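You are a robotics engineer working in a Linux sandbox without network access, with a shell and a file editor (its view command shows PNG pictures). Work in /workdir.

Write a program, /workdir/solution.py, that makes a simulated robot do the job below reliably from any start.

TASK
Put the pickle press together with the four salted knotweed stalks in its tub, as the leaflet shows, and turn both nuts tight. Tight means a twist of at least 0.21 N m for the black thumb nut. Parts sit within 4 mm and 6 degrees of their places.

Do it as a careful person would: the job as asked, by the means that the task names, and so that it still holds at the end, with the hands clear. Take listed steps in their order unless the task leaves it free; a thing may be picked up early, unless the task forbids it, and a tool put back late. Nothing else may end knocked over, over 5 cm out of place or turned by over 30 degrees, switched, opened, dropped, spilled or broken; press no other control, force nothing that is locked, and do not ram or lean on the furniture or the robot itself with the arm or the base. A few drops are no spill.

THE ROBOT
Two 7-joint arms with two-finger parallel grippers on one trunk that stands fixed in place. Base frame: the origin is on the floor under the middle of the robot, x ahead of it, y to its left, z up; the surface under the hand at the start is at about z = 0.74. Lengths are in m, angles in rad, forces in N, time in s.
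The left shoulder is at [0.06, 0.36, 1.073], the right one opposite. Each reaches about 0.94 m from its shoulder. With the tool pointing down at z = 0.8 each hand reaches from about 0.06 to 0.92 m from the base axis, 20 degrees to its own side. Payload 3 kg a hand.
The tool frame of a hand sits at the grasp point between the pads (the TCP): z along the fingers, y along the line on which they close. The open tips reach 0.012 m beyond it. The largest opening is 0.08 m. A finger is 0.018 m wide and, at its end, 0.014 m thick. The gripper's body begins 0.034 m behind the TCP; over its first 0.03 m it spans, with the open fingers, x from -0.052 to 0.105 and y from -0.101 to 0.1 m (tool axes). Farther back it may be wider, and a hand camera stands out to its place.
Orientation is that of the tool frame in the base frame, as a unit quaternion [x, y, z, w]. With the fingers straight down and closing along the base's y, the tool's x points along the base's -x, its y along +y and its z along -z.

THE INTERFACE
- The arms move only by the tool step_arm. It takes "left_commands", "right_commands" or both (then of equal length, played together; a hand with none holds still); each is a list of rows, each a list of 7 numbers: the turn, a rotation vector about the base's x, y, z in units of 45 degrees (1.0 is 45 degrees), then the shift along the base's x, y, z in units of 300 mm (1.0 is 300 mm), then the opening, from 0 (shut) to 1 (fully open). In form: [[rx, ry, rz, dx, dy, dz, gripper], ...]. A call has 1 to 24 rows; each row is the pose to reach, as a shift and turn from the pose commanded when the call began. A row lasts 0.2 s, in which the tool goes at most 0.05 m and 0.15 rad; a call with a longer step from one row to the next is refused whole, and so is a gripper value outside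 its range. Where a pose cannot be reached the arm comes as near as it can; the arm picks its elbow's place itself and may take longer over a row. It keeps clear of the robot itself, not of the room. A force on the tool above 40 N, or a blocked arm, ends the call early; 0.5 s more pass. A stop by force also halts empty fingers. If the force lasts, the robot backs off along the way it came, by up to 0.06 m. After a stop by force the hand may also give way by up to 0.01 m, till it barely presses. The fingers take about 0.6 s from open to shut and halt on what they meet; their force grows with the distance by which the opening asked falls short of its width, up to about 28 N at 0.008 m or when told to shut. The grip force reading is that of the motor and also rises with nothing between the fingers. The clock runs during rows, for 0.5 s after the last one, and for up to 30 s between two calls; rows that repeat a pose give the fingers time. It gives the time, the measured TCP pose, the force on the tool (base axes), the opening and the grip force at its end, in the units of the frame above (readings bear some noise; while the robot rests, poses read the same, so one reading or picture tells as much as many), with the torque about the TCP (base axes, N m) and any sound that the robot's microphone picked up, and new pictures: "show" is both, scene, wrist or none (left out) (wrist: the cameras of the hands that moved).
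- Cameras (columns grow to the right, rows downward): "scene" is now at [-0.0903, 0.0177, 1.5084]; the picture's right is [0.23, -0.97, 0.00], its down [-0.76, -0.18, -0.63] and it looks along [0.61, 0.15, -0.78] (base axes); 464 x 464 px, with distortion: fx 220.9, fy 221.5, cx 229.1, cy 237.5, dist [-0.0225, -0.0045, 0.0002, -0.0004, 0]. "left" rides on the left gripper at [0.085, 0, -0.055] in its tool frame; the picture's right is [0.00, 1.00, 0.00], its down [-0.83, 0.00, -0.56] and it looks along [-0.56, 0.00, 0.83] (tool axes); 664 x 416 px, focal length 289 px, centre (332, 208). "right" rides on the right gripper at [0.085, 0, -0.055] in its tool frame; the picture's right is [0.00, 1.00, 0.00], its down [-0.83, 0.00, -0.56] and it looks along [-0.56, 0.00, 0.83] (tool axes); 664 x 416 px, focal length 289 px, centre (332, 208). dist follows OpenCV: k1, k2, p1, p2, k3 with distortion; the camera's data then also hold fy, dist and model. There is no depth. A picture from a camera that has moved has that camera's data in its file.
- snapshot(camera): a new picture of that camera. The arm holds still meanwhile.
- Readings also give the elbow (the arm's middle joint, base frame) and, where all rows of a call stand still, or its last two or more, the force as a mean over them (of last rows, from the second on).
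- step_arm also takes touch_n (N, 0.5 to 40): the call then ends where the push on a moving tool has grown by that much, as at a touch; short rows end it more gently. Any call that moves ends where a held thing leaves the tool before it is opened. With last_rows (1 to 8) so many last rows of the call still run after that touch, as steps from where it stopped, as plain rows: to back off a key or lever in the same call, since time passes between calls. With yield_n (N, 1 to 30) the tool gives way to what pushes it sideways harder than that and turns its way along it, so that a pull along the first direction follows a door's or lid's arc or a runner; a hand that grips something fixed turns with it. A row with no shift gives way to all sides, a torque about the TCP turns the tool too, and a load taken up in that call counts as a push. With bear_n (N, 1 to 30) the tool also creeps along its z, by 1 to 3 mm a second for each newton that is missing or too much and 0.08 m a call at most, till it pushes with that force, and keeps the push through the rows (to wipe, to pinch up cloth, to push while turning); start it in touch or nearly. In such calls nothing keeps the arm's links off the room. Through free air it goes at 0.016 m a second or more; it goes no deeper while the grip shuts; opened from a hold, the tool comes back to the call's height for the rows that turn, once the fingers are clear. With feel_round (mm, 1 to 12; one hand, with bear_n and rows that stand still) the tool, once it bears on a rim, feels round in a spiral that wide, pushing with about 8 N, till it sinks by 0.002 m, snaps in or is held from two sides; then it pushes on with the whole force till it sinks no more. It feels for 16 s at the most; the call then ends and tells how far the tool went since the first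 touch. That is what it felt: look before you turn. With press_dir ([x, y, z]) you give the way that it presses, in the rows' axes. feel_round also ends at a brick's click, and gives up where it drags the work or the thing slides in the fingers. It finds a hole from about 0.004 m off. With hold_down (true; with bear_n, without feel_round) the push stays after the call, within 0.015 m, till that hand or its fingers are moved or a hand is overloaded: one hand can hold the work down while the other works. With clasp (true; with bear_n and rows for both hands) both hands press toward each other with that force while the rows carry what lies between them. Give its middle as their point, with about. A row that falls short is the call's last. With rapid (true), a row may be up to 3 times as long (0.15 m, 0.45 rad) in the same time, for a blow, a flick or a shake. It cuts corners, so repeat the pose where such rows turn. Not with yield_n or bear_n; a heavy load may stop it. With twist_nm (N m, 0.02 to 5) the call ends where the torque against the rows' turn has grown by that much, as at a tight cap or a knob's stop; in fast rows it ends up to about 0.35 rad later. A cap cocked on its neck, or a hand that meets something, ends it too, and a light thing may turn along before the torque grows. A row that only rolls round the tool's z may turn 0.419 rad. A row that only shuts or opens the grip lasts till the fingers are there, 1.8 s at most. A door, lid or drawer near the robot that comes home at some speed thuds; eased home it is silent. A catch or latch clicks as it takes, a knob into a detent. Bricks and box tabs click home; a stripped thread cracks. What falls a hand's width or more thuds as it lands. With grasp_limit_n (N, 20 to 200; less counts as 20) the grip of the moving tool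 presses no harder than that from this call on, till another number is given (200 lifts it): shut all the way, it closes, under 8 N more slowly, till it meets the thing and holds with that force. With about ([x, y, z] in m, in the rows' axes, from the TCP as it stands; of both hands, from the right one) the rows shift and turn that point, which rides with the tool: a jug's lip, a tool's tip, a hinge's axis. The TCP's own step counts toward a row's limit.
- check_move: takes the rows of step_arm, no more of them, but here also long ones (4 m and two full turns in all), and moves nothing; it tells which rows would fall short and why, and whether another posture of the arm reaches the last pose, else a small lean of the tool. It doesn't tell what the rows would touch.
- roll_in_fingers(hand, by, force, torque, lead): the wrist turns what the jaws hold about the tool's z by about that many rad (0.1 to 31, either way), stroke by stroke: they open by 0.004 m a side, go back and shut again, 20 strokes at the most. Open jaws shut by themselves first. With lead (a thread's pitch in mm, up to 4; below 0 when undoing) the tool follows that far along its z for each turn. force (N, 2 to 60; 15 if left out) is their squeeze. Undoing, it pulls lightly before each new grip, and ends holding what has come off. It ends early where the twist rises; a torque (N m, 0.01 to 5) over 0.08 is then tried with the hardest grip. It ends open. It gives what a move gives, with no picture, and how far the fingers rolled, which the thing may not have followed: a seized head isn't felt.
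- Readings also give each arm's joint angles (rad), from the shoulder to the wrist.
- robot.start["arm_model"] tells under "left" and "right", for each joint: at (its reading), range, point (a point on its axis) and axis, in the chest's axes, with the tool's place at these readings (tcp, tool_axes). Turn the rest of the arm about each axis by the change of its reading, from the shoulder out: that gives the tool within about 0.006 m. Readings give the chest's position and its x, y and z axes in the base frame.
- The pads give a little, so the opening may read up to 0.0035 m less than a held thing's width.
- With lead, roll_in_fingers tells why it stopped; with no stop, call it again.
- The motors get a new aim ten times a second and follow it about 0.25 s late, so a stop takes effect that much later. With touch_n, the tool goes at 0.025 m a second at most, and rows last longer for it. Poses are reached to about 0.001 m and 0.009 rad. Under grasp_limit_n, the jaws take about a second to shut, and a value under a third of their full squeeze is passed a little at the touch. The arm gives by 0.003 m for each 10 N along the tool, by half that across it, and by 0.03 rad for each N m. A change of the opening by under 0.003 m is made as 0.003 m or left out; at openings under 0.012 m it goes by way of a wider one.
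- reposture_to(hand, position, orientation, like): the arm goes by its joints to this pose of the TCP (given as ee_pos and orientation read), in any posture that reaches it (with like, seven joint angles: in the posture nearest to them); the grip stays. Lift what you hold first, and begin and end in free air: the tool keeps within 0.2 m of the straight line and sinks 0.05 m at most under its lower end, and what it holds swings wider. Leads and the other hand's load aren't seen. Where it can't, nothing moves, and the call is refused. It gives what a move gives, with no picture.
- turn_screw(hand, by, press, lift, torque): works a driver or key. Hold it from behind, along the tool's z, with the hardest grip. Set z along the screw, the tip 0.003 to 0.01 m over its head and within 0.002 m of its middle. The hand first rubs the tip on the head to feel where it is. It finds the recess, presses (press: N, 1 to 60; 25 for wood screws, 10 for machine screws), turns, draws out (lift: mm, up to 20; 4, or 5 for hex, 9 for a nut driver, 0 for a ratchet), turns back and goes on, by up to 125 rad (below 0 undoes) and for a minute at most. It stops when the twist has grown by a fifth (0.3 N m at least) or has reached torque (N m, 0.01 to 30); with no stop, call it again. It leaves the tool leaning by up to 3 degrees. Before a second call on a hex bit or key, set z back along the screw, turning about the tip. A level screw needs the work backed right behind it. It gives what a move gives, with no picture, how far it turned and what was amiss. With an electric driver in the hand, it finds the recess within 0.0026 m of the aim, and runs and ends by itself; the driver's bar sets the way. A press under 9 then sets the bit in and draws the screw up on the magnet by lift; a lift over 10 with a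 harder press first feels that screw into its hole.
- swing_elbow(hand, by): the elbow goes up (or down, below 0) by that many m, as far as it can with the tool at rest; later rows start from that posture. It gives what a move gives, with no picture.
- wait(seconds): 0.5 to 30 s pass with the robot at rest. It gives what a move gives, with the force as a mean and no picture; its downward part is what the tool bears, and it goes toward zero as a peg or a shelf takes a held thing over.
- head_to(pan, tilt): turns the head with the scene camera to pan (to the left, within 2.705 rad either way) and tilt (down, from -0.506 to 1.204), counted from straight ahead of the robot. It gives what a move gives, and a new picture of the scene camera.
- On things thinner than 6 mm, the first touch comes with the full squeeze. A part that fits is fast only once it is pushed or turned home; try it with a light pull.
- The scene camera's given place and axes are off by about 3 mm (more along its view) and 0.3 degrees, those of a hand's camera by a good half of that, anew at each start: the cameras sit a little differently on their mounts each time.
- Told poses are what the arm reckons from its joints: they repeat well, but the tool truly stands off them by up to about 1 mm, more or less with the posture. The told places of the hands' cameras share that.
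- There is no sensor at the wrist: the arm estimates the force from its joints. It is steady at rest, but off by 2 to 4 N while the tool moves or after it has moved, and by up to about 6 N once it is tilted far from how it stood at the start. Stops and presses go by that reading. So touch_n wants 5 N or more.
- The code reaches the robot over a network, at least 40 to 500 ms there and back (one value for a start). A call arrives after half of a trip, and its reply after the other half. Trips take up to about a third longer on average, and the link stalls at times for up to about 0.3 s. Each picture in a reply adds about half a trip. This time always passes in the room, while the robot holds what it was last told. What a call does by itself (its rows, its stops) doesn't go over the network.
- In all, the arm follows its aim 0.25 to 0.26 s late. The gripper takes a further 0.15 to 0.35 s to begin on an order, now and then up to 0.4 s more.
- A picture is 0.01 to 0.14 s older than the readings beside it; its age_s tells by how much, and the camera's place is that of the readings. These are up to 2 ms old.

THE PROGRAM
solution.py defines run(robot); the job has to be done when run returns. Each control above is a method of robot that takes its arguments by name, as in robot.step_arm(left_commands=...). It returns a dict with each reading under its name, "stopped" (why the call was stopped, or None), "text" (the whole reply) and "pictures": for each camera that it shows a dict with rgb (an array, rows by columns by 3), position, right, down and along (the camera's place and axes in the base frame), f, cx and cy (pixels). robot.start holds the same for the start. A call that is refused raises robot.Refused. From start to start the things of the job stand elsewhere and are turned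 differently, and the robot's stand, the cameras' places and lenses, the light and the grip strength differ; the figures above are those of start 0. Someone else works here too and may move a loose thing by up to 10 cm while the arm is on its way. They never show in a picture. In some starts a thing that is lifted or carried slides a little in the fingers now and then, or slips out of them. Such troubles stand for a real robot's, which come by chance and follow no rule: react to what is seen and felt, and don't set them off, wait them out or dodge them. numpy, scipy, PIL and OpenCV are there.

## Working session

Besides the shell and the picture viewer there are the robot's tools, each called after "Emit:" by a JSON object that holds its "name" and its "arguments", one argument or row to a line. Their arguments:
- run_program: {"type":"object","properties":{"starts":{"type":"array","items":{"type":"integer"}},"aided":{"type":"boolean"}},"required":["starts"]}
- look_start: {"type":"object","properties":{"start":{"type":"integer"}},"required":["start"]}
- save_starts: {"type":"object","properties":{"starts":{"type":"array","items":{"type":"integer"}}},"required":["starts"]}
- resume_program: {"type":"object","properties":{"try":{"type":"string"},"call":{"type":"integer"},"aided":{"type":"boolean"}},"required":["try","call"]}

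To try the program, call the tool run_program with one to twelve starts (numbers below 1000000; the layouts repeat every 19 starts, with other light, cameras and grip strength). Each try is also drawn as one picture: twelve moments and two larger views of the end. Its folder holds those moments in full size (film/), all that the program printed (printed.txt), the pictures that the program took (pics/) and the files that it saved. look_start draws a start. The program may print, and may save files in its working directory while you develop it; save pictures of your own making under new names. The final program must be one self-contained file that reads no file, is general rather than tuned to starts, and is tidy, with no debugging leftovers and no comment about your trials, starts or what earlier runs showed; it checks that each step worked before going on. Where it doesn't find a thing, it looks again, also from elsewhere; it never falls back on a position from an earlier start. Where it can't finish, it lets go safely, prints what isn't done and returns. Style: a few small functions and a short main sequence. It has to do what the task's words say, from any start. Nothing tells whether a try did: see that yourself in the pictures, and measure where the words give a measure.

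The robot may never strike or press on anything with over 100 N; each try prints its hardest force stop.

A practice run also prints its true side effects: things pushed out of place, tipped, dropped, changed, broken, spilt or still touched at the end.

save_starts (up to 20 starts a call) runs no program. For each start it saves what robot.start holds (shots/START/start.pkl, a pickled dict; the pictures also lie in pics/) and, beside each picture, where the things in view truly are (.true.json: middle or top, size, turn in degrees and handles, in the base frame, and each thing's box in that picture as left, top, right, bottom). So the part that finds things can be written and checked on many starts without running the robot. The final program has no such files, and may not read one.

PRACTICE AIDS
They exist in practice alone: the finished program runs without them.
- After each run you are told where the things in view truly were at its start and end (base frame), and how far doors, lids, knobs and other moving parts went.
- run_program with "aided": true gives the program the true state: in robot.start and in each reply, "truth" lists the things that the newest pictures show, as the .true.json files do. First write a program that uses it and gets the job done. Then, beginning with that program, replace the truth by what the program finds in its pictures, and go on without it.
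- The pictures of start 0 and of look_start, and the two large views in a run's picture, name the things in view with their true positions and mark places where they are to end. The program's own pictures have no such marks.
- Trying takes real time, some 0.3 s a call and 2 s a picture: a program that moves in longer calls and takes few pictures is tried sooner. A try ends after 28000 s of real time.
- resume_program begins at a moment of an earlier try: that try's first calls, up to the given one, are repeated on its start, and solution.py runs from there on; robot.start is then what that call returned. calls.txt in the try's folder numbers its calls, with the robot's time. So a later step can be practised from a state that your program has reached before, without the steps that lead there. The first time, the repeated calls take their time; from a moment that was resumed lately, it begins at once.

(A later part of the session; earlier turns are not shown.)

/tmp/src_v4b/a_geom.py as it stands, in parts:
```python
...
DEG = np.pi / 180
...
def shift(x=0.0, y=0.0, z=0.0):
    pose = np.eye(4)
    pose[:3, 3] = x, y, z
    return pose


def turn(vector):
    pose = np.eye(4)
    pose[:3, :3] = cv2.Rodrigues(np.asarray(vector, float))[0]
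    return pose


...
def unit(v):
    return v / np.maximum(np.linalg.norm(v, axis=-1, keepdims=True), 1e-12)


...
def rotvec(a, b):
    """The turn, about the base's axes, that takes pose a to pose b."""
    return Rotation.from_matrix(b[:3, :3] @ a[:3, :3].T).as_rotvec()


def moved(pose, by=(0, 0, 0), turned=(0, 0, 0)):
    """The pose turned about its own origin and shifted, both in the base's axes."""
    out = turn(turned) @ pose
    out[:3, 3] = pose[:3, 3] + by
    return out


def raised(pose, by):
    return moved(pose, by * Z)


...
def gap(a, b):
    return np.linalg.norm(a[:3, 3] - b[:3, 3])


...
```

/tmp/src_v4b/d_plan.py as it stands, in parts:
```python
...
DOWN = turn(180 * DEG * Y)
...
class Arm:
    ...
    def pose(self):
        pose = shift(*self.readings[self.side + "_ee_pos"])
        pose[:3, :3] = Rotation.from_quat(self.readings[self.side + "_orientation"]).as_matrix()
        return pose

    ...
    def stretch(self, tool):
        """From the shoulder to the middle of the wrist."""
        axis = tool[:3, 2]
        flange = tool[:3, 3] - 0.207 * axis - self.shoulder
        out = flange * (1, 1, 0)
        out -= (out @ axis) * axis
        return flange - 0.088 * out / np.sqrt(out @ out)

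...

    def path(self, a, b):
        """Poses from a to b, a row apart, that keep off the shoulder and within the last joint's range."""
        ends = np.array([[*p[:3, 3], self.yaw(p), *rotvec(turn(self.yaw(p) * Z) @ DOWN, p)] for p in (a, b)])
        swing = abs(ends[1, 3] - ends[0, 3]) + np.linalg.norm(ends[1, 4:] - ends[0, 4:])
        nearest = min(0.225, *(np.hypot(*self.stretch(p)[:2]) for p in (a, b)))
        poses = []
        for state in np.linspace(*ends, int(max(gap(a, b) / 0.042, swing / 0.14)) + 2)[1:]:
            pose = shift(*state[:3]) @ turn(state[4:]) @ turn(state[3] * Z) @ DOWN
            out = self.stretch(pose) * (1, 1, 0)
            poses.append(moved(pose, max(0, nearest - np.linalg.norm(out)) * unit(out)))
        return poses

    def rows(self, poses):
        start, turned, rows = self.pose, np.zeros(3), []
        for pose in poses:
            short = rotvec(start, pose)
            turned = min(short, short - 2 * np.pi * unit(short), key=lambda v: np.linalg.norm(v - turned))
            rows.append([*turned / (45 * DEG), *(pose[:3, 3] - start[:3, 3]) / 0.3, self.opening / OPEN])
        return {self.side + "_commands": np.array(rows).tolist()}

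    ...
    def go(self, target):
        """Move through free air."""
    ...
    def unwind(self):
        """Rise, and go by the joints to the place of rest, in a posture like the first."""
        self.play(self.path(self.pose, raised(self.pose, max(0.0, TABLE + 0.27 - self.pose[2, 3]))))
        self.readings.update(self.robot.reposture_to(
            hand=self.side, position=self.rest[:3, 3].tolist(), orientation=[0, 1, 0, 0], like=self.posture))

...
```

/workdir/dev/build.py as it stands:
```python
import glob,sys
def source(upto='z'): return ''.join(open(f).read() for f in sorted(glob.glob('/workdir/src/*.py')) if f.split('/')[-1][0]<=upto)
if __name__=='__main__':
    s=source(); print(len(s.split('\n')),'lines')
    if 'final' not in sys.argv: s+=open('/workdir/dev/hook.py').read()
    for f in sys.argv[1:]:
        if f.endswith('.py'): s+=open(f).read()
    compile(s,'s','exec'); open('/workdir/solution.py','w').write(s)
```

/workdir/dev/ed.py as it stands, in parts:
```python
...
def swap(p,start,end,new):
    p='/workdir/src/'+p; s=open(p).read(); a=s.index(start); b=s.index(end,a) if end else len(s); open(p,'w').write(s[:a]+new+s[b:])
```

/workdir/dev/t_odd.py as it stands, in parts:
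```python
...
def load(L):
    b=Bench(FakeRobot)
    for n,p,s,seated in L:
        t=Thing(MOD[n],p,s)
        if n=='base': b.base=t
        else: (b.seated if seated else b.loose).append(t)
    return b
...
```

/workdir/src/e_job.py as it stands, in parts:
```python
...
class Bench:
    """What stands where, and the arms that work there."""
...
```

View /workdir/runs/029_start51/film.png

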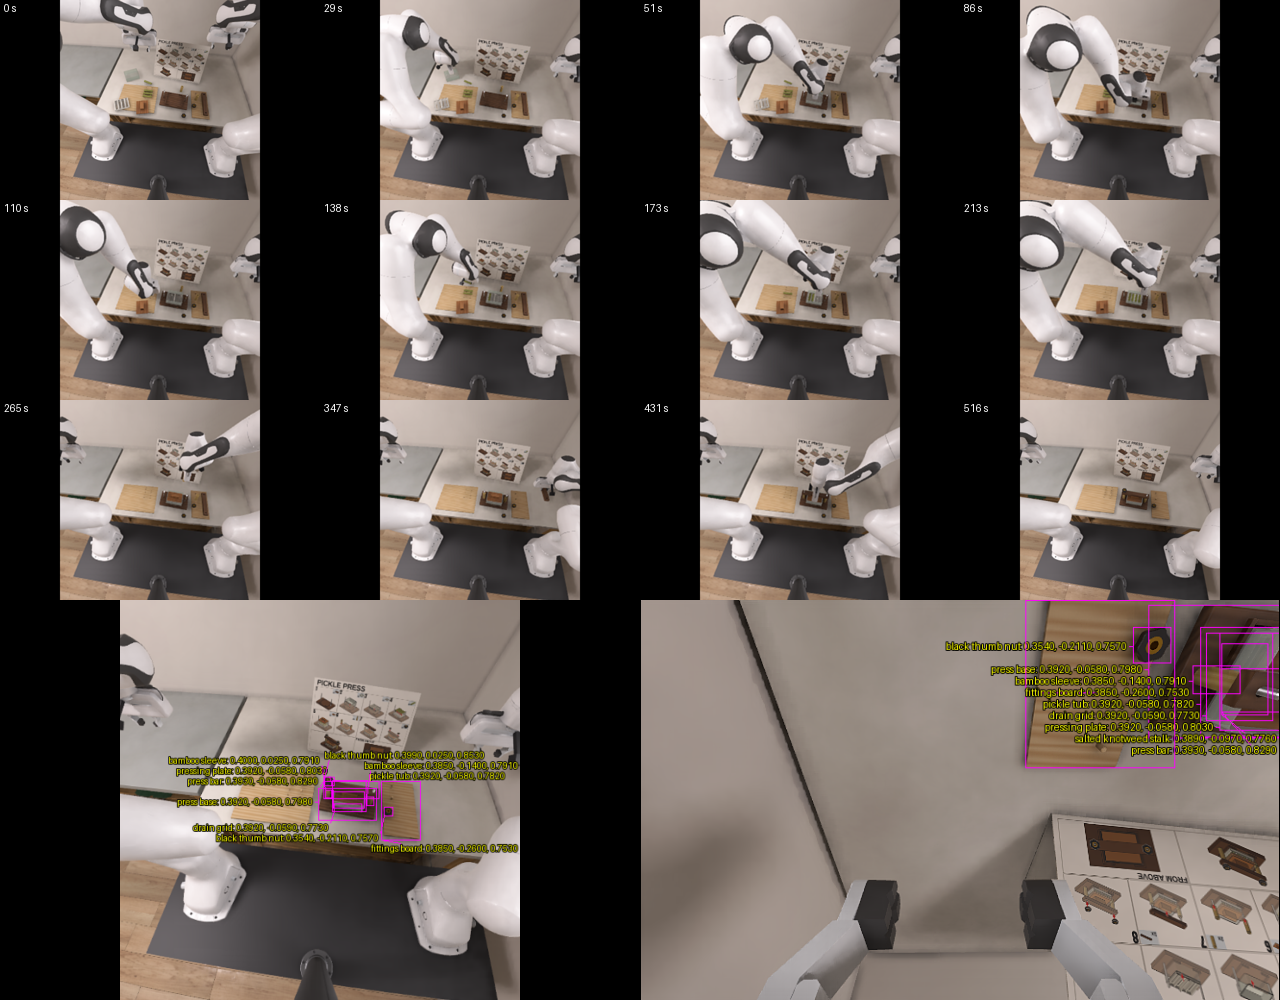

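```bash
cd /workdir && awk -F'[][ ]' '$2>228 && $2<246' runs/029_start51/log.txt | cut -c1-260; sed -n '232,246p' runs/029_start51/calls.txt | cut -c1-200; awk -F'[][ ]' '$2>318' runs/029_start51/log.txt | grep -E 'TROUBLE|elbow|PICK|leant' | cut -c1-240; grep -h "elbow" runs/02[1-9]_*/log.txt | cut -c1-110 | sort -t'[' -k3 | head -60; ls runs/029_start51
```

```text
[231 306s]  refit press m0.82 d[-0.2 -0.2  0. ] r[ 0.  -0.  -0.7] err[0.1 0.2 0. ] yaw-95
[231 306s]  refit base m0.90 d[ 0.1 -0.  -0.1] r[-0.  -0.   0.5] err[ 0.2  0.3 -0.1] yaw-95
[231 306s]  refit sleeve m0.85 d[ 0.6 -0.3  0.3] r[ 0.1 -0.  -0. ] err[ 0.5  0.6 -0.5] yaw-94
[232 306s] PICK bar right at [ 0.386 -0.295  0.749] g[0] cost 0.4 lean 0,0
[236 314s]  refit bar m0.84 d[-0.   0.3  0.1] r[ 0.  -0.   0.1] err[ 0.7  0.8 -0.1] yaw0
[241 321s]  picked True 0.0316
[242 324s]   elbow right [0.1688, -0.6159, 1.2439] tool [0.3879, -0.2955, 0.7856]
[242 324s]   step {} stopped in row 1 (right hand): the arm was blocked (forearm on something outside); the com {'the right forearm leant on something, up to 64 N': ''} T 0.03 F [-0.4, -0.3, -0.7] w 0.0316 q7 1.196 z 0.7856
[242 324s] TROUBLE the right arm was stopped: stopped in row 1 (right hand): the arm was blocked (forearm on something outside); the commanded pose is now the measured one
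[243 326s] SET DOWN [ 0.492 -0.432  0.74 ]
[245 329s]   step {} stopped in row 5 (right hand): the force on the tool passed its limit at 40 N (the reading {'the right forearm leant on something, up to 24 N': ''} T -0.01 F [-0.5, 0.2, -1.4] w 0.0316 q7 0.731 z 0.8449
[245 329s] TROUBLE the right arm was stopped: stopped in row 5 (right hand): the force on the tool passed its limit at 40 N (the readings are from after the stop); the commanded pose is now the measured one
232 306.5 s check_move
233 308.0 s step_arm
234 311.7 s step_arm
235 313.6 s step_arm
236 313.8 s snapshot
237 315.3 s step_arm
238 316.3 s step_arm
239 318.1 s step_arm
240 319.9 s step_arm
241 321.4 s step_arm
242 324.1 s step_arm
243 326.0 s step_arm
244 327.1 s step_arm
245 328.8 s step_arm
246 330.8 s step_arm
[320 435s] PICK nut right at [ 0.355 -0.21   0.749] g[0] cost 0.1 lean 1,0
[322 440s]   step {} stopped in row 1 (right hand): the arm was blocked (forearm on something outside); the com {'the right forearm leant on something, up to 74 N': ''} T 0.03 F [-0.1, 0.4, -0.3] w 0.0464 q7 -0.017 z 0.9039
[322 440s] TROUBLE the right arm was stopped: stopped in row 1 (right hand): the arm was blocked (forearm on something outside); the commanded pose is now the measured one
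[323 441s]   step {'touch_n': 8}  {'the right forearm leant on something, up to 7 N': ''} T -0.11 F [-0.2, -1.1, -2.2] w 0.0464 q7 -0.045 z 0.9338
[333 460s] PICK nut right at [ 0.354 -0.21   0.749] g[0] cost 0.3 lean 1,1
[334 464s]   step {} stopped in row 14 (right hand): the arm was blocked (forearm on something outside); the co {'the right forearm leant on something, up to 13 N': ''} T 0.04 F [0.4, -0.9, -0.7] w 0.046 q7 -0.026 z 0.9326
[334 464s] TROUBLE the right arm was stopped: stopped in row 14 (right hand): the arm was blocked (forearm on something outside); the commanded pose is now the measured one
[335 467s]   step {}  {'the right forearm leant on something, up to 6 N': ''} T 0.05 F [-1.4, 0.9, -1.5] w 0.08 q7 0.698 z 1.0302
[344 481s] PICK nut left at [ 0.266 -0.134  0.74 ] g[0] cost 0.3 lean 0,1
[367 512s] PICK nut right at [ 0.355 -0.21   0.749] g[0] cost 1.0 lean 1,0
[368 515s]   step {} stopped in row 4 (right hand): the arm was blocked; the commanded pose is now the measured {'the right upper arm leant on something, up to 21 N': ''} T -0.07 F [-0.3, -0.6, -1.0] w 0.046 q7 0.431 z 1.029
[368 515s] TROUBLE the right arm was stopped: stopped in row 4 (right hand): the arm was blocked; the commanded pose is now the measured one
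[447 626s]   elbow right [-0.036, -0.5968, 1.2759] tool [0.4095, -0.4206, 1.0507]
[381 484s]   elbow right [-0.0391, -0.533, 1.3321] tool [0.4108, -0.3817, 1.0503]
[510 684s]   elbow right [-0.0409, -0.5769, 1.2951] tool [0.4101, -0.42, 1.0501]
[408 564s]   elbow right [-0.042, -0.5811, 1.291] tool [0.4088, -0.4206, 1.0506]
[531 950s]   elbow right [-0.044, -0.5649, 1.3051] tool [0.4094, -0.4194, 1.0498]
[269 415s]   elbow right [-0.0508, -0.529, 1.3298] tool [0.4099, -0.4202, 1.0496]
[543 734s]   elbow right [0.01, -0.641, 1.2329] tool [0.4209, -0.3924, 1.0501]
[465 622s]   elbow right [0.0771, -0.4961, 1.37] tool [0.3874, -0.2897, 0.8914]
[355 465s]   elbow right [0.09, -0.5439, 1.3409] tool [0.2795, -0.1118, 1.0498]
[530 948s]   elbow right [0.0941, -0.524, 1.354] tool [0.4506, -0.2897, 1.0498]
[264 312s]   elbow right [0.095, -0.4929, 1.3689] tool [0.3536, -0.2116, 0.9028]
[484 644s]   elbow right [0.106, -0.5571, 1.3289] tool [0.3547, -0.2284, 0.9025]
[528 933s]   elbow right [0.1081, -0.5049, 1.3619] tool [0.4503, -0.2898, 0.9883]
[248 333s]   elbow right [0.112, -0.631, 1.2478] tool [0.4935, -0.4331, 0.8537]
[302 397s]   elbow right [0.1181, -0.5189, 1.352] tool [0.2804, -0.1117, 0.9458]
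[446 625s]   elbow right [0.135, -0.4879, 1.364] tool [0.4084, -0.2204, 1.0496]
[588 1019s]   elbow right [0.1541, -0.623, 1.2431] tool [0.3555, -0.2133, 0.9016]
[242 324s]   elbow right [0.1688, -0.6159, 1.2439] tool [0.3879, -0.2955, 0.7856]
[270 355s]   elbow right [0.199, -0.4881, 1.3388] tool [0.3717, -0.4573, 0.7546]
calls.txt
film
film.png
log.txt
pics
printed.txt
recs.pkl
solution.py
```

```bash
cd /workdir && cat > /tmp/x.py <<'EOF'

def run(robot):
    np.set_printoptions(suppress=True,linewidth=200,precision=3)
    rd=dict(robot.start); rd.setdefault('chest position',[0,0,1.073])
    for k in rd:
        if k.startswith('right'): print(k,rd[k])
    print(rd.get('text'))
    print(rd.get('arm_model',{}).get('right'))
    def show(tag,r): print(tag,round(r['t'],1),r['right_ee_pos'],r['right_joint angles'],r['right_elbow'],r['stopped'])
    for dz in (0.005,0.01,0.02,0.05,0.1):
        print(dz,robot.check_move(right_commands=[[0,0,0,0,0,dz/0.3,0]])['text'])
    for i in range(12):
        r=robot.step_arm(right_commands=[[0,0,0,0,0,0.01/0.3,0]]); show(i,r)
        if r['stopped']: break
    r=robot.swing_elbow(hand='right',by=0.3); show('swing',r); print(r['text'][:400])
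EOF
python3 dev/build.py final /tmp/x.py; python3 - <<'EOF'
import pickle,glob
f=sorted(glob.glob('/workdir/shots/*/start.pkl'))[0]
s=pickle.load(open(f,'rb')); m=s['arm_model']
for k,v in m.items(): print(k,str(v)[:2000])
EOF
```

```text
1666 lines
left {'at': [0.10437, -0.33249, 0.12881, 2.41815, 0.048, 1.05331, 0.20176], 'range': [[-2.86234, 2.86234], [-1.72788, 1.72788], [-2.86234, 2.86234], [0.10472, 3.03687], [-2.86234, 2.86234], [-0.57596, 3.12414], [-3.64774, 2.07694]], 'point': [[0.06, 0.36, 0.0], [0.06, 0.36, 0.0], [-0.0426, 0.3708, 0.2987], [0.0332, 0.3521, 0.3254], [0.3993, 0.2729, 0.2072], [0.3993, 0.2729, 0.2072], [0.4856, 0.2553, 0.1003]], 'axis': [[0.0, 0.0, -1.0], [0.1043, 0.9946, 0.0], [0.3246, -0.034, -0.9452], [0.2242, 0.9736, 0.0419], [-0.8516, 0.1748, 0.4943], [0.2012, 0.9796, 0.0002], [-0.0005, -0.0001, 1.0]], 'slides': [False, False, False, False, False, False, False], 'tcp': [0.4856, 0.2553, 0.0003], 'tool_axes': [[-1.0, 0.0008, -0.0005], [0.0008, 1.0, 0.0001], [0.0005, 0.0001, -1.0]]}
right {'at': [0.19897, 0.07295, 0.0843, 2.04396, -0.00716, 1.02294, 0.28763], 'range': [[-2.86234, 2.86234], [-1.72788, 1.72788], [-2.86234, 2.86234], [0.10472, 3.03687], [-2.86234, 2.86234], [-0.57596, 3.12414], [-3.64774, 2.07694]], 'point': [[0.06, -0.36, 0.0], [0.06, -0.36, 0.0], [0.0826, -0.3555, 0.3152], [0.1616, -0.3324, 0.3092], [0.5176, -0.228, 0.1803], [0.5176, -0.228, 0.1803], [0.6022, -0.2031, 0.0735]], 'axis': [[0.0, 0.0, 1.0], [-0.1977, 0.9803, 0.0], [0.0714, 0.0144, 0.9973], [-0.2793, 0.9602, 0.0061], [0.8198, 0.2418, -0.5191], [-0.2829, 0.9591, 0.0], [0.002, 0.0006, -1.0]], 'slides': [False, False, False, False, False, False, False], 'tcp': [0.6024, -0.203, -0.0265], 'tool_axes': [[-1.0, 0.0009, -0.002], [0.0009, 1.0, 0.0006], [0.002, 0.0006, -1.0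]]}
```

Emit:
{"name": "resume_program", "arguments": {
  "try": "runs/029_start51",
  "call": 240
}}

```text
start 51: the program ran to its end; ended at 334 s after 18 calls; force stops 0; side effects: pp bar is still touched; picture: runs/030_start51/film.png
truly, at the start (base frame, m): press base middle [0.391, -0.057, 0.798], turned -95.0 degrees; pickle tub middle [0.607, 0.34, 0.762], turned 118.0 degrees; drain grid middle [0.303, 0.345, 0.758], turned -66.0 degrees; pressing plate middle [0.298, 0.181, 0.767], turned -167.0 degrees; salted knotweed stalk middle [0.398, 0.16, 0.757], turned -90.0 degrees; salted knotweed stalk middle [0.426, 0.16, 0.757], turned -90.0 degrees; salted knotweed stalk middle [0.454, 0.16, 0.757], turned -90.0 degrees; salted knotweed stalk middle [0.552, 0.182, 0.748], turned -109.0 degrees; press bar middle [0.385, -0.295, 0.757], turned 0.0 degrees; bamboo sleeve middle [0.497, -0.112, 0.771], turned -61.0 degrees; bamboo sleeve middle [0.42, -0.23, 0.78], turned -90.0 degrees; black thumb nut middle [0.354, -0.211, 0.757], turned 135.0 degrees; black thumb nut middle [0.265, -0.135, 0.748], turned -173.0 degrees; pickling board middle [0.385, 0.235, 0.749], turned -90.0 degrees; pickle press leaflet middle [0.718, -0.074, 0.873], turned -97.0 degrees; fittings board middle [0.385, -0.26, 0.753], turned -90.0 degrees
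truly, at the end (base frame, m): press base middle [0.392, -0.057, 0.798], turned -95.0 degrees; pickle tub middle [0.392, -0.058, 0.782], turned 85.0 degrees; drain grid middle [0.392, -0.058, 0.773], turned 85.0 degrees; pressing plate middle [0.392, -0.057, 0.803], turned -95.0 degrees; salted knotweed stalk middle [0.389, -0.097, 0.776], turned 176.0 degrees; salted knotweed stalk middle [0.39, -0.072, 0.776], turned 175.0 degrees; salted knotweed stalk middle [0.393, -0.046, 0.776], turned 175.0 degrees; press bar middle [0.385, -0.294, 0.877], turned 0.0 degrees; bamboo sleeve middle [0.385, -0.139, 0.791], turned -73.0 degrees; bamboo sleeve middle [0.4, 0.025, 0.791], turned -94.0 degrees; black thumb nut middle [0.354, -0.211, 0.757], turned 135.0 degrees; black thumb nut middle [0.265, -0.135, 0.748], turned -173.0 degrees; fittings board middle [0.385, -0.26, 0.753], turned -90.0 degrees; pickle press leaflet middle [0.718, -0.074, 0.873], turned -97.0 degrees
513, 0.316], [0.5212, -0.311, 0.2214], [0.5212, -0.311, 0.2214], [0.6087, -0.3017, 0.1144]], 'axis': [[0.0, 0.0, 1.0], [-0.0935, 0.9956, 0.0], [0.0002, 0.0, 1.0], [-0.1057, 0.9944, 0.0], [0.8933, 0.0949, -0.4393], [-0.1059, 0.9944, -0.0004], [0.0002, -0.0004, -1.0]], 'slides': [False, False, False, False, False, False, False], 'tcp': [0.6087, -0.3018, 0.0144], 'tool_axes': [[-1.0, -0.0012, -0.0002], [-0.0012, 1.0, -0.0004], [0.0002, -0.0004, -1.0]]}
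0.005 every row is in reach
0.01 every row is in reach
0.02 every row is in reach
0.05 every row is in reach
0.1 every row is in reach
0 322.0 [0.3862, -0.2945, 0.7745] [-0.454, 0.283, 0.412, 2.805, -0.995, 0.131, 0.934] [0.2191, -0.401, 1.355] None
1 323.0 [0.3864, -0.2944, 0.7841] [-0.52, 0.241, 0.496, 2.833, -0.888, 0.145, 0.846] [0.2057, -0.399, 1.3629] None
2 323.9 [0.3864, -0.2949, 0.7939] [-0.602, 0.197, 0.6, 2.859, -0.761, 0.159, 0.745] [0.1918, -0.3939, 1.3698] None
3 324.8 [0.3864, -0.295, 0.8045] [-0.709, 0.145, 0.744, 2.887, -0.597, 0.173, 0.62] [0.1769, -0.3859, 1.3769] None
4 325.8 [0.3859, -0.2942, 0.8148] [-0.841, 0.086, 0.934, 2.915, -0.374, 0.183, 0.459] [0.1599, -0.3721, 1.384] None
5 326.9 [0.386, -0.2937, 0.8251] [-0.946, -0.007, 1.155, 2.932, 0.038, 0.208, 0.173] [0.139, -0.341, 1.3892] None
6 327.9 [0.386, -0.2947, 0.834] [-0.963, -0.115, 1.279, 2.922, 0.421, 0.271, -0.093] [0.118, -0.3051, 1.3899] None
7 328.8 [0.3858, -0.2941, 0.8443] [-0.843, -0.183, 1.19, 2.915, 0.541, 0.335, -0.173] [0.0992, -0.288, 1.3889] None
8 329.7 [0.3862, -0.2952, 0.8542] [-0.771, -0.244, 1.131, 2.911, 0.602, 0.394, -0.216] [0.082, -0.277, 1.3878] None
9 330.7 [0.3861, -0.2942, 0.8648] [-0.716, -0.302, 1.084, 2.908, 0.641, 0.454, -0.239] [0.0651, -0.2668, 1.3859] None
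10 331.6 [0.3858, -0.2946, 0.8748] [-0.675, -0.356, 1.044, 2.906, 0.663, 0.51, -0.257] [0.049, -0.2599, 1.3839] None
11 332.5 [0.386, -0.2942, 0.8844] [-0.644, -0.401, 1.011, 2.902, 0.674, 0.559, -0.264] [0.0359, -0.2541, 1.3809] None
swing 334.1 [0.3859, -0.2944, 0.8848] [-0.312, -0.295, 0.607, 2.929, 0.368, 0.48, -0.052] [0.0481, -0.307, 1.3949] None
t: 334.1
left_ee_pos: [0.4104, 0.5994, 1.0499]
left_orientation: [0.0, 1.0, -0.001, 0.003]
left_wrist_force: [0.8, 0.8, 0.2]
left_wrist_torque: [-0.07, 0.09, -0.11]
left_gripper_width: 0.08
left_gripper_force: 0.1
left_joint angles: [-0.129, -0.387, -0.452, 2.496, -0.194, 1.004, -0.445]
left_elbow: [0.0049, 0.3892, 1.3943]
right_ee_pos: [0.3859, -0.2944, 0.8848]
right_orientation: [0.0, 1.0, 0.001
```

```bash
cd /workdir && cat > /tmp/x.py <<'EOF'

def run(robot):
    np.set_printoptions(suppress=True,linewidth=200,precision=3)
    b=Bench(robot); L,R=b.arms
    L.go(L.rest); f=open('log.txt','w',buffering=1)
    def sw():
        e=np.array(R.readings['right_elbow'])-R.shoulder; d=unit((R.pose[:3,3]-R.shoulder)*(1,1,0))
        return e@np.cross(Z,d)
    for near in (0.225,0.24,0.25,0.26,0.27,0.285):
      for az in (-12,12,35):
        for yaw in (-90,0,80):
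            R.go(raised(R.pose,1.05-R.pose[2,3])); R.unwind()
            r=near+0.088; p=shift(0.06+r*np.cos(az*DEG),-0.36+r*np.sin(az*DEG),0)@turn(yaw*DEG*Z)@DOWN
            out=[]
            try:
                for z in (0.93,0.83,0.93):
                    t=R.readings['t']; R.go(raised(p,z)); out.append(f"{sw():6.3f} y{R.readings['right_elbow'][1]:.2f} q4 {R.readings['right_joint angles'][3]:.2f} {R.readings['t']-t:.1f}s")
            except Trouble as e: out.append(str(e)[:80])
            print(near,az,yaw,' | '.join(out),file=f)
EOF
python3 dev/build.py final /tmp/x.py
```

```text
1666 lines
```

Emit:
{"name": "run_program", "arguments": {
  "starts": [45],
  "aided": true
}}

```text
start 45: the program ran to its end; ended at 548 s after 325 calls; force stops 0; side effects: none; picture: runs/031_start45/film.png
truly, at the start (base frame, m): press base middle [0.439, -0.002, 0.798], turned -177.0 degrees; pickle tub middle [0.49, 0.355, 0.771], turned -90.0 degrees; drain grid middle [0.37, 0.371, 0.758], turned 91.0 degrees; pressing plate middle [0.343, 0.218, 0.767], turned 158.0 degrees; salted knotweed stalk middle [0.582, 0.249, 0.748], turned 96.0 degrees; salted knotweed stalk middle [0.466, 0.206, 0.757], turned -90.0 degrees; salted knotweed stalk middle [0.494, 0.205, 0.757], turned -90.0 degrees; salted knotweed stalk middle [0.594, 0.102, 0.748], turned -137.0 degrees; press bar middle [0.435, -0.245, 0.757], turned 0.0 degrees; bamboo sleeve middle [0.587, -0.303, 0.771], turned 41.0 degrees; bamboo sleeve middle [0.47, -0.18, 0.78], turned -90.0 degrees; black thumb nut middle [0.405, -0.18, 0.757], turned 90.0 degrees; black thumb nut middle [0.356, -0.112, 0.748], turned 64.0 degrees; fittings board middle [0.435, -0.21, 0.753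], turned -90.0 degrees; pickling board middle [0.425, 0.281, 0.749], turned -90.0 degrees; pickle press leaflet middle [0.734, -0.003, 0.873], turned -85.0 degrees
truly, at the end (base frame, m): press base middle [0.439, -0.002, 0.798], turned -177.0 degrees; pickle tub middle [0.49, 0.355, 0.771], turned -90.0 degrees; drain grid middle [0.37, 0.371, 0.758], turned 91.0 degrees; pressing plate middle [0.343, 0.218, 0.767], turned 158.0 degrees; salted knotweed stalk middle [0.582, 0.249, 0.748], turned 96.0 degrees; salted knotweed stalk middle [0.466, 0.206, 0.757], turned -90.0 degrees; salted knotweed stalk middle [0.494, 0.205, 0.757], turned -90.0 degrees; salted knotweed stalk middle [0.594, 0.102, 0.748], turned -137.0 degrees; press bar middle [0.435, -0.245, 0.757], turned 0.0 degrees; bamboo sleeve middle [0.47, -0.18, 0.78], turned -90.0 degrees; black thumb nut middle [0.405, -0.18, 0.757], turned 90.0 degrees; black thumb nut middle [0.356, -0.112, 0.748], turned 64.0 degrees; fittings board middle [0.435, -0.21, 0.753], turned -90.0 degrees; pickle press leaflet middle [0.734, -0.003, 0.873], turned -85.0 degrees; pickling board middle [0.425, 0.281, 0.749], turned -90.0 degrees
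```

```bash
cd /workdir && cat runs/031_start45/log.txt
```

```text
0.225 -12 -90  0.019 y-0.33 q4 2.97 3.2s |  0.004 y-0.37 q4 2.99 1.3s |  0.020 y-0.32 q4 2.98 1.4s
0.225 -12 0 -0.032 y-0.38 q4 2.97 1.6s | -0.007 y-0.38 q4 2.99 1.4s | -0.033 y-0.38 q4 2.97 1.3s
0.225 -12 80 -0.078 y-0.42 q4 2.96 2.9s | -0.020 y-0.39 q4 2.98 1.4s | -0.080 y-0.42 q4 2.96 1.4s
0.225 12 -90  0.060 y-0.32 q4 2.96 3.2s |  0.015 y-0.33 q4 2.99 1.4s |  0.062 y-0.32 q4 2.97 1.3s
0.225 12 0  0.005 y-0.37 q4 2.97 1.9s |  0.001 y-0.35 q4 2.99 1.4s |  0.005 y-0.37 q4 2.97 1.3s
0.225 12 80 -0.041 y-0.42 q4 2.98 3.0s | -0.010 y-0.36 q4 2.99 1.3s | -0.041 y-0.42 q4 2.97 1.4s
0.225 35 -90  0.099 y-0.32 q4 2.95 3.2s |  0.027 y-0.30 q4 2.98 1.3s |  0.102 y-0.32 q4 2.95 1.4s
0.225 35 0  0.038 y-0.37 q4 2.97 2.3s |  0.008 y-0.32 q4 2.99 1.4s |  0.040 y-0.37 q4 2.97 1.3s
0.225 35 80 -0.005 y-0.41 q4 2.98 3.0s | -0.002 y-0.33 q4 2.99 1.3s | -0.006 y-0.41 q4 2.97 1.4s
0.24 -12 -90  0.014 y-0.34 q4 2.92 3.1s |  0.002 y-0.37 q4 2.95 1.3s |  0.015 y-0.33 q4 2.93 1.4s
0.24 -12 0 -0.028 y-0.38 q4 2.92 1.3s | -0.003 y-0.38 q4 2.94 1.4s | -0.029 y-0.38 q4 2.93 1.3s
0.24 -12 80 -0.070 y-0.42 q4 2.91 2.9s | -0.010 y-0.38 q4 2.94 1.5s | -0.072 y-0.42 q4 2.92 1.4s
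0.24 12 -90  0.055 y-0.32 q4 2.92 3.3s |  0.007 y-0.34 q4 2.94 1.4s |  0.059 y-0.31 q4 2.92 1.4s
0.24 12 0  0.004 y-0.37 q4 2.93 1.8s |  0.001 y-0.34 q4 2.94 1.3s |  0.005 y-0.37 q4 2.93 1.3s
0.24 12 80 -0.037 y-0.41 q4 2.93 2.9s | -0.005 y-0.35 q4 2.94 1.4s | -0.038 y-0.41 q4 2.92 1.3s
0.24 35 -90  0.092 y-0.32 q4 2.91 3.3s |  0.015 y-0.31 q4 2.94 1.5s |  0.097 y-0.31 q4 2.91 1.3s
0.24 35 0  0.038 y-0.36 q4 2.92 2.1s |  0.005 y-0.31 q4 2.94 1.4s |  0.039 y-0.36 q4 2.93 1.3s
0.24 35 80 -0.004 y-0.40 q4 2.93 2.7s |  0.000 y-0.32 q4 2.94 1.4s | -0.004 y-0.40 q4 2.93 1.4s
0.25 -12 -90  0.013 y-0.34 q4 2.90 3.2s |  0.001 y-0.38 q4 2.92 1.5s |  0.015 y-0.34 q4 2.90 1.3s
0.25 -12 0 -0.029 y-0.38 q4 2.90 1.3s | -0.001 y-0.38 q4 2.92 1.4s | -0.030 y-0.38 q4 2.90 1.3s
0.25 -12 80 -0.069 y-0.42 q4 2.89 2.9s | -0.004 y-0.38 q4 2.91 1.5s | -0.073 y-0.42 q4 2.89 1.3s
0.25 12 -90  0.050 y-0.32 q4 2.89 3.2s |  0.004 y-0.34 q4 2.92 1.3s |  0.054 y-0.32 q4 2.90 1.4s
0.25 12 0  0.004 y-0.37 q4 2.90 1.7s |  0.001 y-0.34 q4 2.91 1.4s |  0.004 y-0.36 q4 2.90 1.3s
0.25 12 80 -0.035 y-0.40 q4 2.89 2.7s | -0.002 y-0.35 q4 2.92 1.6s | -0.035 y-0.40 q4 2.90 1.3s
0.25 35 -90  0.086 y-0.31 q4 2.87 3.2s |  0.015 y-0.30 q4 2.91 2.0s |  0.133 y-0.28 q4 2.87 1.5s
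0.25 35 0  0.039 y-0.35 q4 2.90 2.1s |  0.002 y-0.31 q4 2.91 1.3s |  0.039 y-0.35 q4 2.90 1.4s
0.25 35 80 -0.003 y-0.39 q4 2.90 3.0s | -0.000 y-0.32 q4 2.92 1.3s | -0.004 y-0.39 q4 2.90 1.4s
0.26 -12 -90  0.011 y-0.34 q4 2.87 3.1s | -0.001 y-0.38 q4 2.88 1.4s |  0.011 y-0.34 q4 2.87 1.4s
0.26 -12 0 -0.025 y-0.38 q4 2.87 1.4s |  0.001 y-0.38 q4 2.88 1.3s | -0.027 y-0.38 q4 2.87 1.4s
0.26 -12 80 -0.061 y-0.41 q4 2.86 2.9s |  0.002 y-0.38 q4 2.88 1.4s | -0.064 y-0.42 q4 2.86 1.3s
0.26 12 -90  0.046 y-0.32 q4 2.86 3.1s | -0.002 y-0.34 q4 2.88 1.4s |  0.049 y-0.32 q4 2.86 1.4s
0.26 12 0  0.004 y-0.36 q4 2.87 1.8s |  0.001 y-0.34 q4 2.88 1.4s |  0.005 y-0.36 q4 2.87 1.3s
0.26 12 80 -0.030 y-0.40 q4 2.86 2.7s |  0.001 y-0.34 q4 2.88 1.4s | -0.032 y-0.40 q4 2.87 1.3s
0.26 35 -90  0.083 y-0.31 q4 2.85 3.1s |  0.185 y-0.17 q4 2.78 2.3s |  0.211 y-0.21 q4 2.80 1.4s
0.26 35 0  0.034 y-0.35 q4 2.86 2.3s | -0.001 y-0.31 q4 2.88 1.4s |  0.037 y-0.35 q4 2.87 1.3s
0.26 35 80 -0.003 y-0.38 q4 2.87 3.0s |  0.000 y-0.31 q4 2.88 1.3s | -0.003 y-0.38 q4 2.87 1.4s
0.27 -12 -90  0.010 y-0.35 q4 2.83 3.2s | -0.001 y-0.38 q4 2.85 1.3s |  0.010 y-0.35 q4 2.84 1.4s
0.27 -12 0 -0.023 y-0.38 q4 2.83 1.3s |  0.003 y-0.38 q4 2.85 1.4s | -0.024 y-0.38 q4 2.84 1.3s
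0.27 -12 80 -0.056 y-0.41 q4 2.83 3.0s |  0.008 y-0.37 q4 2.85 1.5s | -0.060 y-0.41 q4 2.83 1.3s
0.27 12 -90  0.043 y-0.32 q4 2.83 3.1s | -0.005 y-0.35 q4 2.85 1.5s |  0.045 y-0.32 q4 2.84 1.3s
0.27 12 0  0.004 y-0.36 q4 2.84 1.8s | -0.000 y-0.34 q4 2.85 1.3s |  0.004 y-0.36 q4 2.84 1.4s
0.27 12 80 -0.028 y-0.39 q4 2.83 3.7s |  0.003 y-0.34 q4 2.85 1.4s | -0.029 y-0.39 q4 2.83 1.5s
0.27 35 -90  0.077 y-0.31 q4 2.82 3.2s |  0.176 y-0.18 q4 2.76 2.4s |  0.203 y-0.21 q4 2.77 1.4s
0.27 35 0  0.032 y-0.35 q4 2.83 2.3s | -0.005 y-0.31 q4 2.85 1.4s |  0.034 y-0.34 q4 2.84 1.4s
0.27 35 80 -0.002 y-0.38 q4 2.84 2.9s | -0.000 y-0.31 q4 2.85 1.4s | -0.000 y-0.37 q4 2.84 1.3s
0.285 -12 -90  0.008 y-0.35 q4 2.79 3.1s | -0.002 y-0.38 q4 2.81 1.4s |  0.007 y-0.35 q4 2.79 1.3s
0.285 -12 0 -0.021 y-0.38 q4 2.79 1.3s |  0.006 y-0.38 q4 2.81 1.4s | -0.021 y-0.38 q4 2.79 1.3s
0.285 -12 80 -0.050 y-0.41 q4 2.79 2.9s |  0.014 y-0.37 q4 2.81 2.1s | -0.052 y-0.41 q4 2.78 2.1s
0.285 12 -90  0.036 y-0.33 q4 2.79 3.2s | -0.010 y-0.35 q4 2.81 1.3s |  0.038 y-0.32 q4 2.79 1.4s
0.285 12 0  0.004 y-0.36 q4 2.79 1.9s | -0.001 y-0.34 q4 2.81 1.3s |  0.004 y-0.36 q4 2.80 1.4s
0.285 12 80 -0.022 y-0.38 q4 2.79 3.0s |  0.006 y-0.33 q4 2.81 1.3s | -0.024 y-0.38 q4 2.79 1.5s
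0.285 35 -90  0.069 y-0.31 q4 2.78 3.1s |  0.161 y-0.18 q4 2.72 2.4s |  0.188 y-0.21 q4 2.73 1.5s
0.285 35 0  0.029 y-0.34 q4 2.79 2.5s | -0.008 y-0.31 q4 2.81 1.3s |  0.031 y-0.34 q4 2.79 1.3s
0.285 35 80  0.001 y-0.36 q4 2.79 2.7s |  0.001 y-0.30 q4 2.81 1.4s |  0.001 y-0.36 q4 2.80 1.5s
```

```bash
cd /workdir && cat > /tmp/x.py <<'EOF'

def run(robot):
    np.set_printoptions(suppress=True,linewidth=200,precision=3)
    b=Bench(robot); L,R=b.arms
    L.go(L.rest); f=open('log.txt','w',buffering=1)
    def sw():
        e=np.array(R.readings['right_elbow'])-R.shoulder; d=unit((R.pose[:3,3]-R.shoulder)*(1,1,0))
        return e@np.cross(Z,d)
    def trial(near,az,dy,tuck):
            R.go(raised(R.pose,1.05-R.pose[2,3])); R.unwind()
            r=near+0.088; p=shift(0.06+r*np.cos(az*DEG),-0.36+r*np.sin(az*DEG),0)@turn((az+45+dy)*DEG*Z)@DOWN
            out=[]; worst=0
            try:
                for k,z in enumerate((0.93,0.835,0.77,0.79,0.93)):
                    if tuck and k in(1,4) and abs(sw())>0.02: R.readings.update(robot.swing_elbow(hand='right',by=0.3)); out.append(f'T{sw():5.2f}')
                    R.go(raised(p,z)); q=R.readings['right_joint angles']; out.append(f"{sw():5.2f}({q[4]:4.1f},{q[5]:4.1f})"); worst=max(worst,abs(sw()))
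            except Trouble as e: out.append(str(e)[:80]); worst=1
            print('TUCK' if tuck else '    ',near,az,dy,' '.join(out),file=f)
            return worst
    for near in (0.23,0.255,0.29,0.33):
      for az in (-10,35):
        for dy in (-140,-70,0,70,140):
            if trial(near,az,dy,False)>0.12: trial(near,az,dy,True)
EOF
python3 dev/build.py final /tmp/x.py
```

```text
1666 lines
```

Emit:
{"name": "run_program", "arguments": {
  "starts": [49],
  "aided": true
}}

```text
start 49: the program ran to its end; ended at 569 s after 351 calls; force stops 0; side effects: none; picture: runs/032_start49/film.png
truly, at the start (base frame, m): press base middle [0.557, -0.009, 0.798], turned 178.0 degrees; pickle tub middle [0.649, 0.394, 0.771], turned -114.0 degrees; drain grid middle [0.466, 0.373, 0.758], turned 22.0 degrees; pressing plate middle [0.474, 0.169, 0.767], turned -115.0 degrees; salted knotweed stalk middle [0.576, 0.234, 0.757], turned -87.0 degrees; salted knotweed stalk middle [0.604, 0.235, 0.757], turned -87.0 degrees; salted knotweed stalk middle [0.681, 0.254, 0.757], turned -134.0 degrees; salted knotweed stalk middle [0.677, 0.136, 0.753], turned 71.0 degrees; press bar middle [0.533, -0.235, 0.757], turned 3.0 degrees; bamboo sleeve middle [0.647, -0.165, 0.78], turned 170.0 degrees; bamboo sleeve middle [0.565, -0.168, 0.78], turned -87.0 degrees; black thumb nut middle [0.515, -0.176, 0.757], turned -91.0 degrees; black thumb nut middle [0.464, -0.172, 0.757], turned 40.0 degrees; fittings board middle [0.531, -0.2, 0.753], turned -87.0 degrees; pickling board middle [0.559, 0.308, 0.749], turned -87.0 degrees; pickle press leaflet middle [0.842, 0.011, 0.873], turned -95.0 degrees
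truly, at the end (base frame, m): press base middle [0.557, -0.009, 0.798], turned 178.0 degrees; pickle tub middle [0.649, 0.394, 0.771], turned -114.0 degrees; drain grid middle [0.466, 0.373, 0.758], turned 22.0 degrees; pressing plate middle [0.474, 0.169, 0.767], turned -115.0 degrees; salted knotweed stalk middle [0.576, 0.234, 0.757], turned -87.0 degrees; salted knotweed stalk middle [0.604, 0.235, 0.757], turned -87.0 degrees; salted knotweed stalk middle [0.681, 0.254, 0.757], turned -134.0 degrees; salted knotweed stalk middle [0.677, 0.136, 0.753], turned 71.0 degrees; press bar middle [0.533, -0.235, 0.757], turned 3.0 degrees; bamboo sleeve middle [0.647, -0.165, 0.78], turned 170.0 degrees; bamboo sleeve middle [0.565, -0.168, 0.78], turned -87.0 degrees; black thumb nut middle [0.515, -0.176, 0.757], turned -91.0 degrees; black thumb nut middle [0.464, -0.172, 0.757], turned 40.0 degrees; fittings board middle [0.531, -0.2, 0.753], turned -87.0 degrees; pickling board middle [0.559, 0.308, 0.749], turned -87.0 degrees
```

```bash
cd /workdir && cat runs/032_start49/log.txt
```

```text
     0.23 -10 -140  0.02( 0.1, 0.7)  0.01( 0.1, 0.2) -0.01(-0.2,-0.0) -0.00(-0.1, 0.1)  0.01( 0.1, 0.7)
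     0.23 -10 -70 -0.01(-0.1, 0.7) -0.00(-0.0, 0.2)  0.00( 0.2,-0.0)  0.01( 0.1, 0.1) -0.03(-0.2, 0.7)
     0.23 -10 0 -0.05(-0.3, 0.7) -0.01(-0.1, 0.3)  0.02( 0.5, 0.0)  0.02( 0.4, 0.1) -0.07(-0.4, 0.7)
     0.23 -10 70 -0.09(-0.5, 0.7) -0.03(-0.3, 0.3)  0.06( 1.1, 0.1)  0.06( 0.8, 0.1) -0.14(-0.6, 0.8)
TUCK 0.23 -10 70 -0.09(-0.5, 0.7) T-0.08 -0.02(-0.2, 0.2)  0.04( 0.8, 0.0)  0.04( 0.6, 0.1) T 0.04 -0.10(-0.5, 0.7)
     0.23 -10 140 -0.14(-0.7, 0.8) -0.06(-0.6, 0.3) -0.01(-0.4,-0.0) -0.02(-0.3, 0.1)  0.05( 0.2, 0.7)
TUCK 0.23 -10 140 -0.15(-0.7, 0.8) T-0.03 -0.01(-0.1, 0.2)  0.01( 0.2,-0.0)  0.01( 0.2, 0.1) -0.01(-0.1, 0.7)
     0.23 35 -140  0.07( 0.4, 0.7)  0.02( 0.2, 0.2) -0.03(-0.5, 0.0) -0.02(-0.4, 0.1)  0.06( 0.3, 0.7)
     0.23 35 -70  0.03( 0.1, 0.7)  0.01( 0.1, 0.3) -0.01(-0.4,-0.0) -0.02(-0.3, 0.1)  0.05( 0.2, 0.7)
     0.23 35 0 -0.01(-0.1, 0.6) -0.00(-0.0, 0.2)  0.00( 0.2,-0.0)  0.01( 0.1, 0.1) -0.03(-0.2, 0.7)
     0.23 35 70 -0.05(-0.3, 0.7) -0.01(-0.1, 0.3)  0.03( 0.6, 0.0)  0.03( 0.5, 0.1) -0.07(-0.4, 0.7)
     0.23 35 140 -0.10(-0.5, 0.7) -0.03(-0.3, 0.3)  0.03( 0.6, 0.0)  0.03( 0.4, 0.1) -0.06(-0.3, 0.7)
     0.255 -10 -140  0.02( 0.1, 0.6)  0.00( 0.0, 0.3) -0.01(-0.2, 0.0) -0.01(-0.1, 0.1)  0.02( 0.1, 0.6)
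     0.255 -10 -70 -0.01(-0.1, 0.6) -0.00(-0.0, 0.3)  0.01( 0.2, 0.0)  0.01( 0.1, 0.1) -0.02(-0.1, 0.6)
     0.255 -10 0 -0.04(-0.2, 0.6) -0.00(-0.0, 0.3)  0.03( 0.5, 0.1)  0.03( 0.4, 0.1) -0.06(-0.3, 0.7)
     0.255 -10 70 -0.08(-0.4, 0.7) -0.01(-0.1, 0.3)  0.05( 0.8, 0.1)  0.05( 0.6, 0.1) -0.10(-0.5, 0.7)
     0.255 -10 140 -0.13(-0.6, 0.8) -0.03(-0.3, 0.3) the right arm was stopped: stopped in row 2 (right hand): the arm was blocked (f
TUCK 0.255 -10 140 -0.13(-0.6, 0.8) T-0.04 -0.00(-0.0, 0.3)  0.02( 0.3, 0.0)  0.01( 0.2, 0.1) -0.03(-0.1, 0.6)
     0.255 35 -140  0.06( 0.3, 0.7)  0.01( 0.1, 0.3) -0.03(-0.5, 0.0) -0.03(-0.4, 0.1)  0.05( 0.3, 0.7)
     0.255 35 -70  0.03( 0.1, 0.6)  0.00( 0.0, 0.3) -0.02(-0.3, 0.0) -0.02(-0.3, 0.1)  0.04( 0.2, 0.6)
     0.255 35 0 -0.01(-0.0, 0.6) -0.00( 0.0, 0.3)  0.00( 0.1, 0.0)  0.00( 0.1, 0.1) -0.01(-0.1, 0.6)
     0.255 35 70 -0.04(-0.2, 0.6) -0.00(-0.0, 0.3)  0.03( 0.5, 0.0)  0.03( 0.4, 0.1) -0.06(-0.3, 0.7)
     0.255 35 140 -0.08(-0.4, 0.7) -0.01(-0.1, 0.3)  0.03( 0.6, 0.1)  0.03( 0.4, 0.1) -0.06(-0.3, 0.7)
     0.29 -10 -140  0.01( 0.1, 0.6) -0.00(-0.0, 0.3) -0.01(-0.1, 0.1) -0.01(-0.1, 0.2)  0.01( 0.1, 0.6)
     0.29 -10 -70 -0.01(-0.1, 0.6)  0.00( 0.0, 0.3)  0.01( 0.1, 0.1)  0.01( 0.1, 0.1) -0.01(-0.1, 0.6)
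     0.29 -10 0 -0.03(-0.2, 0.6)  0.01( 0.1, 0.3)  0.03( 0.4, 0.1)  0.03( 0.3, 0.2) -0.04(-0.2, 0.6)
     0.29 -10 70 -0.06(-0.3, 0.7)  0.02( 0.1, 0.3)  0.06( 0.7, 0.2)  0.05( 0.6, 0.2) -0.07(-0.3, 0.7)
     0.29 -10 140 -0.10(-0.5, 0.7)  0.04( 0.3, 0.3)  0.04( 0.6, 0.1)  0.04( 0.4, 0.2) -0.05(-0.2, 0.6)
     0.29 35 -140  0.05( 0.2, 0.6) -0.01(-0.1, 0.3) -0.04(-0.5, 0.1) -0.03(-0.3, 0.2)  0.04( 0.2, 0.6)
     0.29 35 -70  0.02( 0.1, 0.6) -0.01(-0.0, 0.3) -0.02(-0.2, 0.1) -0.02(-0.2, 0.2)  0.02( 0.1, 0.6)
     0.29 35 0 -0.00(-0.0, 0.6)  0.00( 0.0, 0.3)  0.00( 0.0, 0.1)  0.00( 0.0, 0.2) -0.01(-0.0, 0.6)
     0.29 35 70 -0.03(-0.1, 0.6)  0.01( 0.1, 0.3)  0.03( 0.4, 0.1)  0.03( 0.3, 0.2) -0.03(-0.2, 0.6)
     0.29 35 140 -0.06(-0.3, 0.7)  0.02( 0.1, 0.3)  0.05( 0.6, 0.1)  0.04( 0.4, 0.2) -0.05(-0.2, 0.6)
     0.33 -10 -140  0.01( 0.0, 0.6) -0.00(-0.0, 0.3) -0.01(-0.1, 0.2) -0.01(-0.1, 0.2)  0.00( 0.0, 0.6)
     0.33 -10 -70 -0.01(-0.0, 0.6)  0.01( 0.1, 0.3)  0.01( 0.1, 0.2)  0.01( 0.1, 0.2) -0.01(-0.0, 0.6)
     0.33 -10 0 -0.02(-0.1, 0.6)  0.02( 0.2, 0.3)  0.04( 0.4, 0.2)  0.03( 0.3, 0.2) -0.02(-0.1, 0.6)
     0.33 -10 70 -0.03(-0.2, 0.6)  0.03( 0.3, 0.3)  0.05( 0.6, 0.2)  0.05( 0.5, 0.3) -0.04(-0.2, 0.6)
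     0.33 -10 140 -0.06(-0.3, 0.7)  0.06( 0.4, 0.4)  0.06( 0.6, 0.2)  0.05( 0.4, 0.2) -0.02(-0.1, 0.6)
     0.33 35 -140  0.03( 0.1, 0.6) -0.03(-0.2, 0.3) -0.04(-0.4, 0.2) -0.03(-0.3, 0.2)  0.02( 0.1, 0.6)
     0.33 35 -70  0.01( 0.1, 0.6) -0.01(-0.1, 0.3) -0.02(-0.2, 0.2) -0.02(-0.2, 0.2)  0.01( 0.1, 0.6)
     0.33 35 0 -0.00(-0.0, 0.6) -0.00( 0.0, 0.3) -0.00(-0.0, 0.2) -0.00(-0.0, 0.2)  0.00( 0.0, 0.6)
     0.33 35 70 -0.01(-0.1, 0.6)  0.01( 0.1, 0.3)  0.02( 0.2, 0.2)  0.02( 0.2, 0.2) -0.01(-0.1, 0.6)
     0.33 35 140 -0.03(-0.1, 0.6)  0.03( 0.2, 0.4)  0.04( 0.4, 0.2)  0.03( 0.3, 0.2) -0.02(-0.1, 0.6)
```

```bash
cd /workdir && python3 - <<'EOF'
exec(open('dev/ed.py').read())
swap('d_plan.py','    def path(self, a, b):','    def rows(self, poses):','''    def path(self, a, b):
        """Poses from a to b, a row apart, that keep off the shoulder and within the last joint's range.
        Low down near the shoulder the rows are short, as long ones would fling the elbow out."""
        ends = np.array([[*p[:3, 3], self.yaw(p), *rotvec(turn(self.yaw(p) * Z) @ DOWN, p)] for p in (a, b)])
        swing = abs(ends[1, 3] - ends[0, 3]) + np.linalg.norm(ends[1, 4:] - ends[0, 4:])
        nearest = min(0.225, *(np.hypot(*self.stretch(p)[:2]) for p in (a, b)))
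        count, poses = int(max(gap(a, b) / 0.042, swing / 0.14)) + 1, []
        for k, state in enumerate(np.linspace(*ends, 4 * count + 1)[1:], 1):
            pose = shift(*state[:3]) @ turn(state[4:]) @ turn(state[3] * Z) @ DOWN
            x, y, z = self.stretch(pose)
            if k % 4 == 0 or (np.hypot(x, y) < 0.31 and z < 0.04 and gap(a, b) > 0.011):
                poses.append(moved(pose, max(0, nearest - np.hypot(x, y)) * unit(np.array([x, y, 0]))))
        return poses

''')
EOF
cat > /tmp/x.py <<'EOF'

def run(robot):
    np.set_printoptions(suppress=True,linewidth=200,precision=3)
    b=Bench(robot); L,R=b.arms
    L.go(L.rest); f=open('log.txt','w',buffering=1)
    def sw():
        e=np.array(R.readings['right_elbow'])-R.shoulder; d=unit((R.pose[:3,3]-R.shoulder)*(1,1,0))
        return e@np.cross(Z,d)
    def trial(near,az,dy,tuck):
            R.go(raised(R.pose,1.05-R.pose[2,3])); R.unwind()
            r=near+0.088; p=shift(0.06+r*np.cos(az*DEG),-0.36+r*np.sin(az*DEG),0)@turn((az+45+dy)*DEG*Z)@DOWN
            out=[]; worst=0
            try:
                for k,z in enumerate((0.93,0.835,0.77,0.79,0.93)):
                    if tuck and k in(1,4) and abs(sw())>0.02: R.readings.update(robot.swing_elbow(hand='right',by=0.3)); out.append(f'T{sw():5.2f}')
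                    R.go(raised(p,z)); q=R.readings['right_joint angles']; out.append(f"{sw():5.2f}({q[4]:4.1f},{q[5]:4.1f})"); worst=max(worst,abs(sw()))
            except Trouble as e: out.append(str(e)[:80]); worst=1
            print('TUCK' if tuck else '    ',near,az,dy,' '.join(out),file=f)
            return worst
    for near in (0.225,0.245,0.255,0.27,0.285):
      for az,dy in ((-10,100),(-10,125),(-10,145),(12,145),(35,-170),(35,-150)):
            if trial(near,az,dy,False)>0.17: trial(near,az,dy,True)
EOF
python3 dev/build.py final /tmp/x.py
```

```text
1668 lines
```

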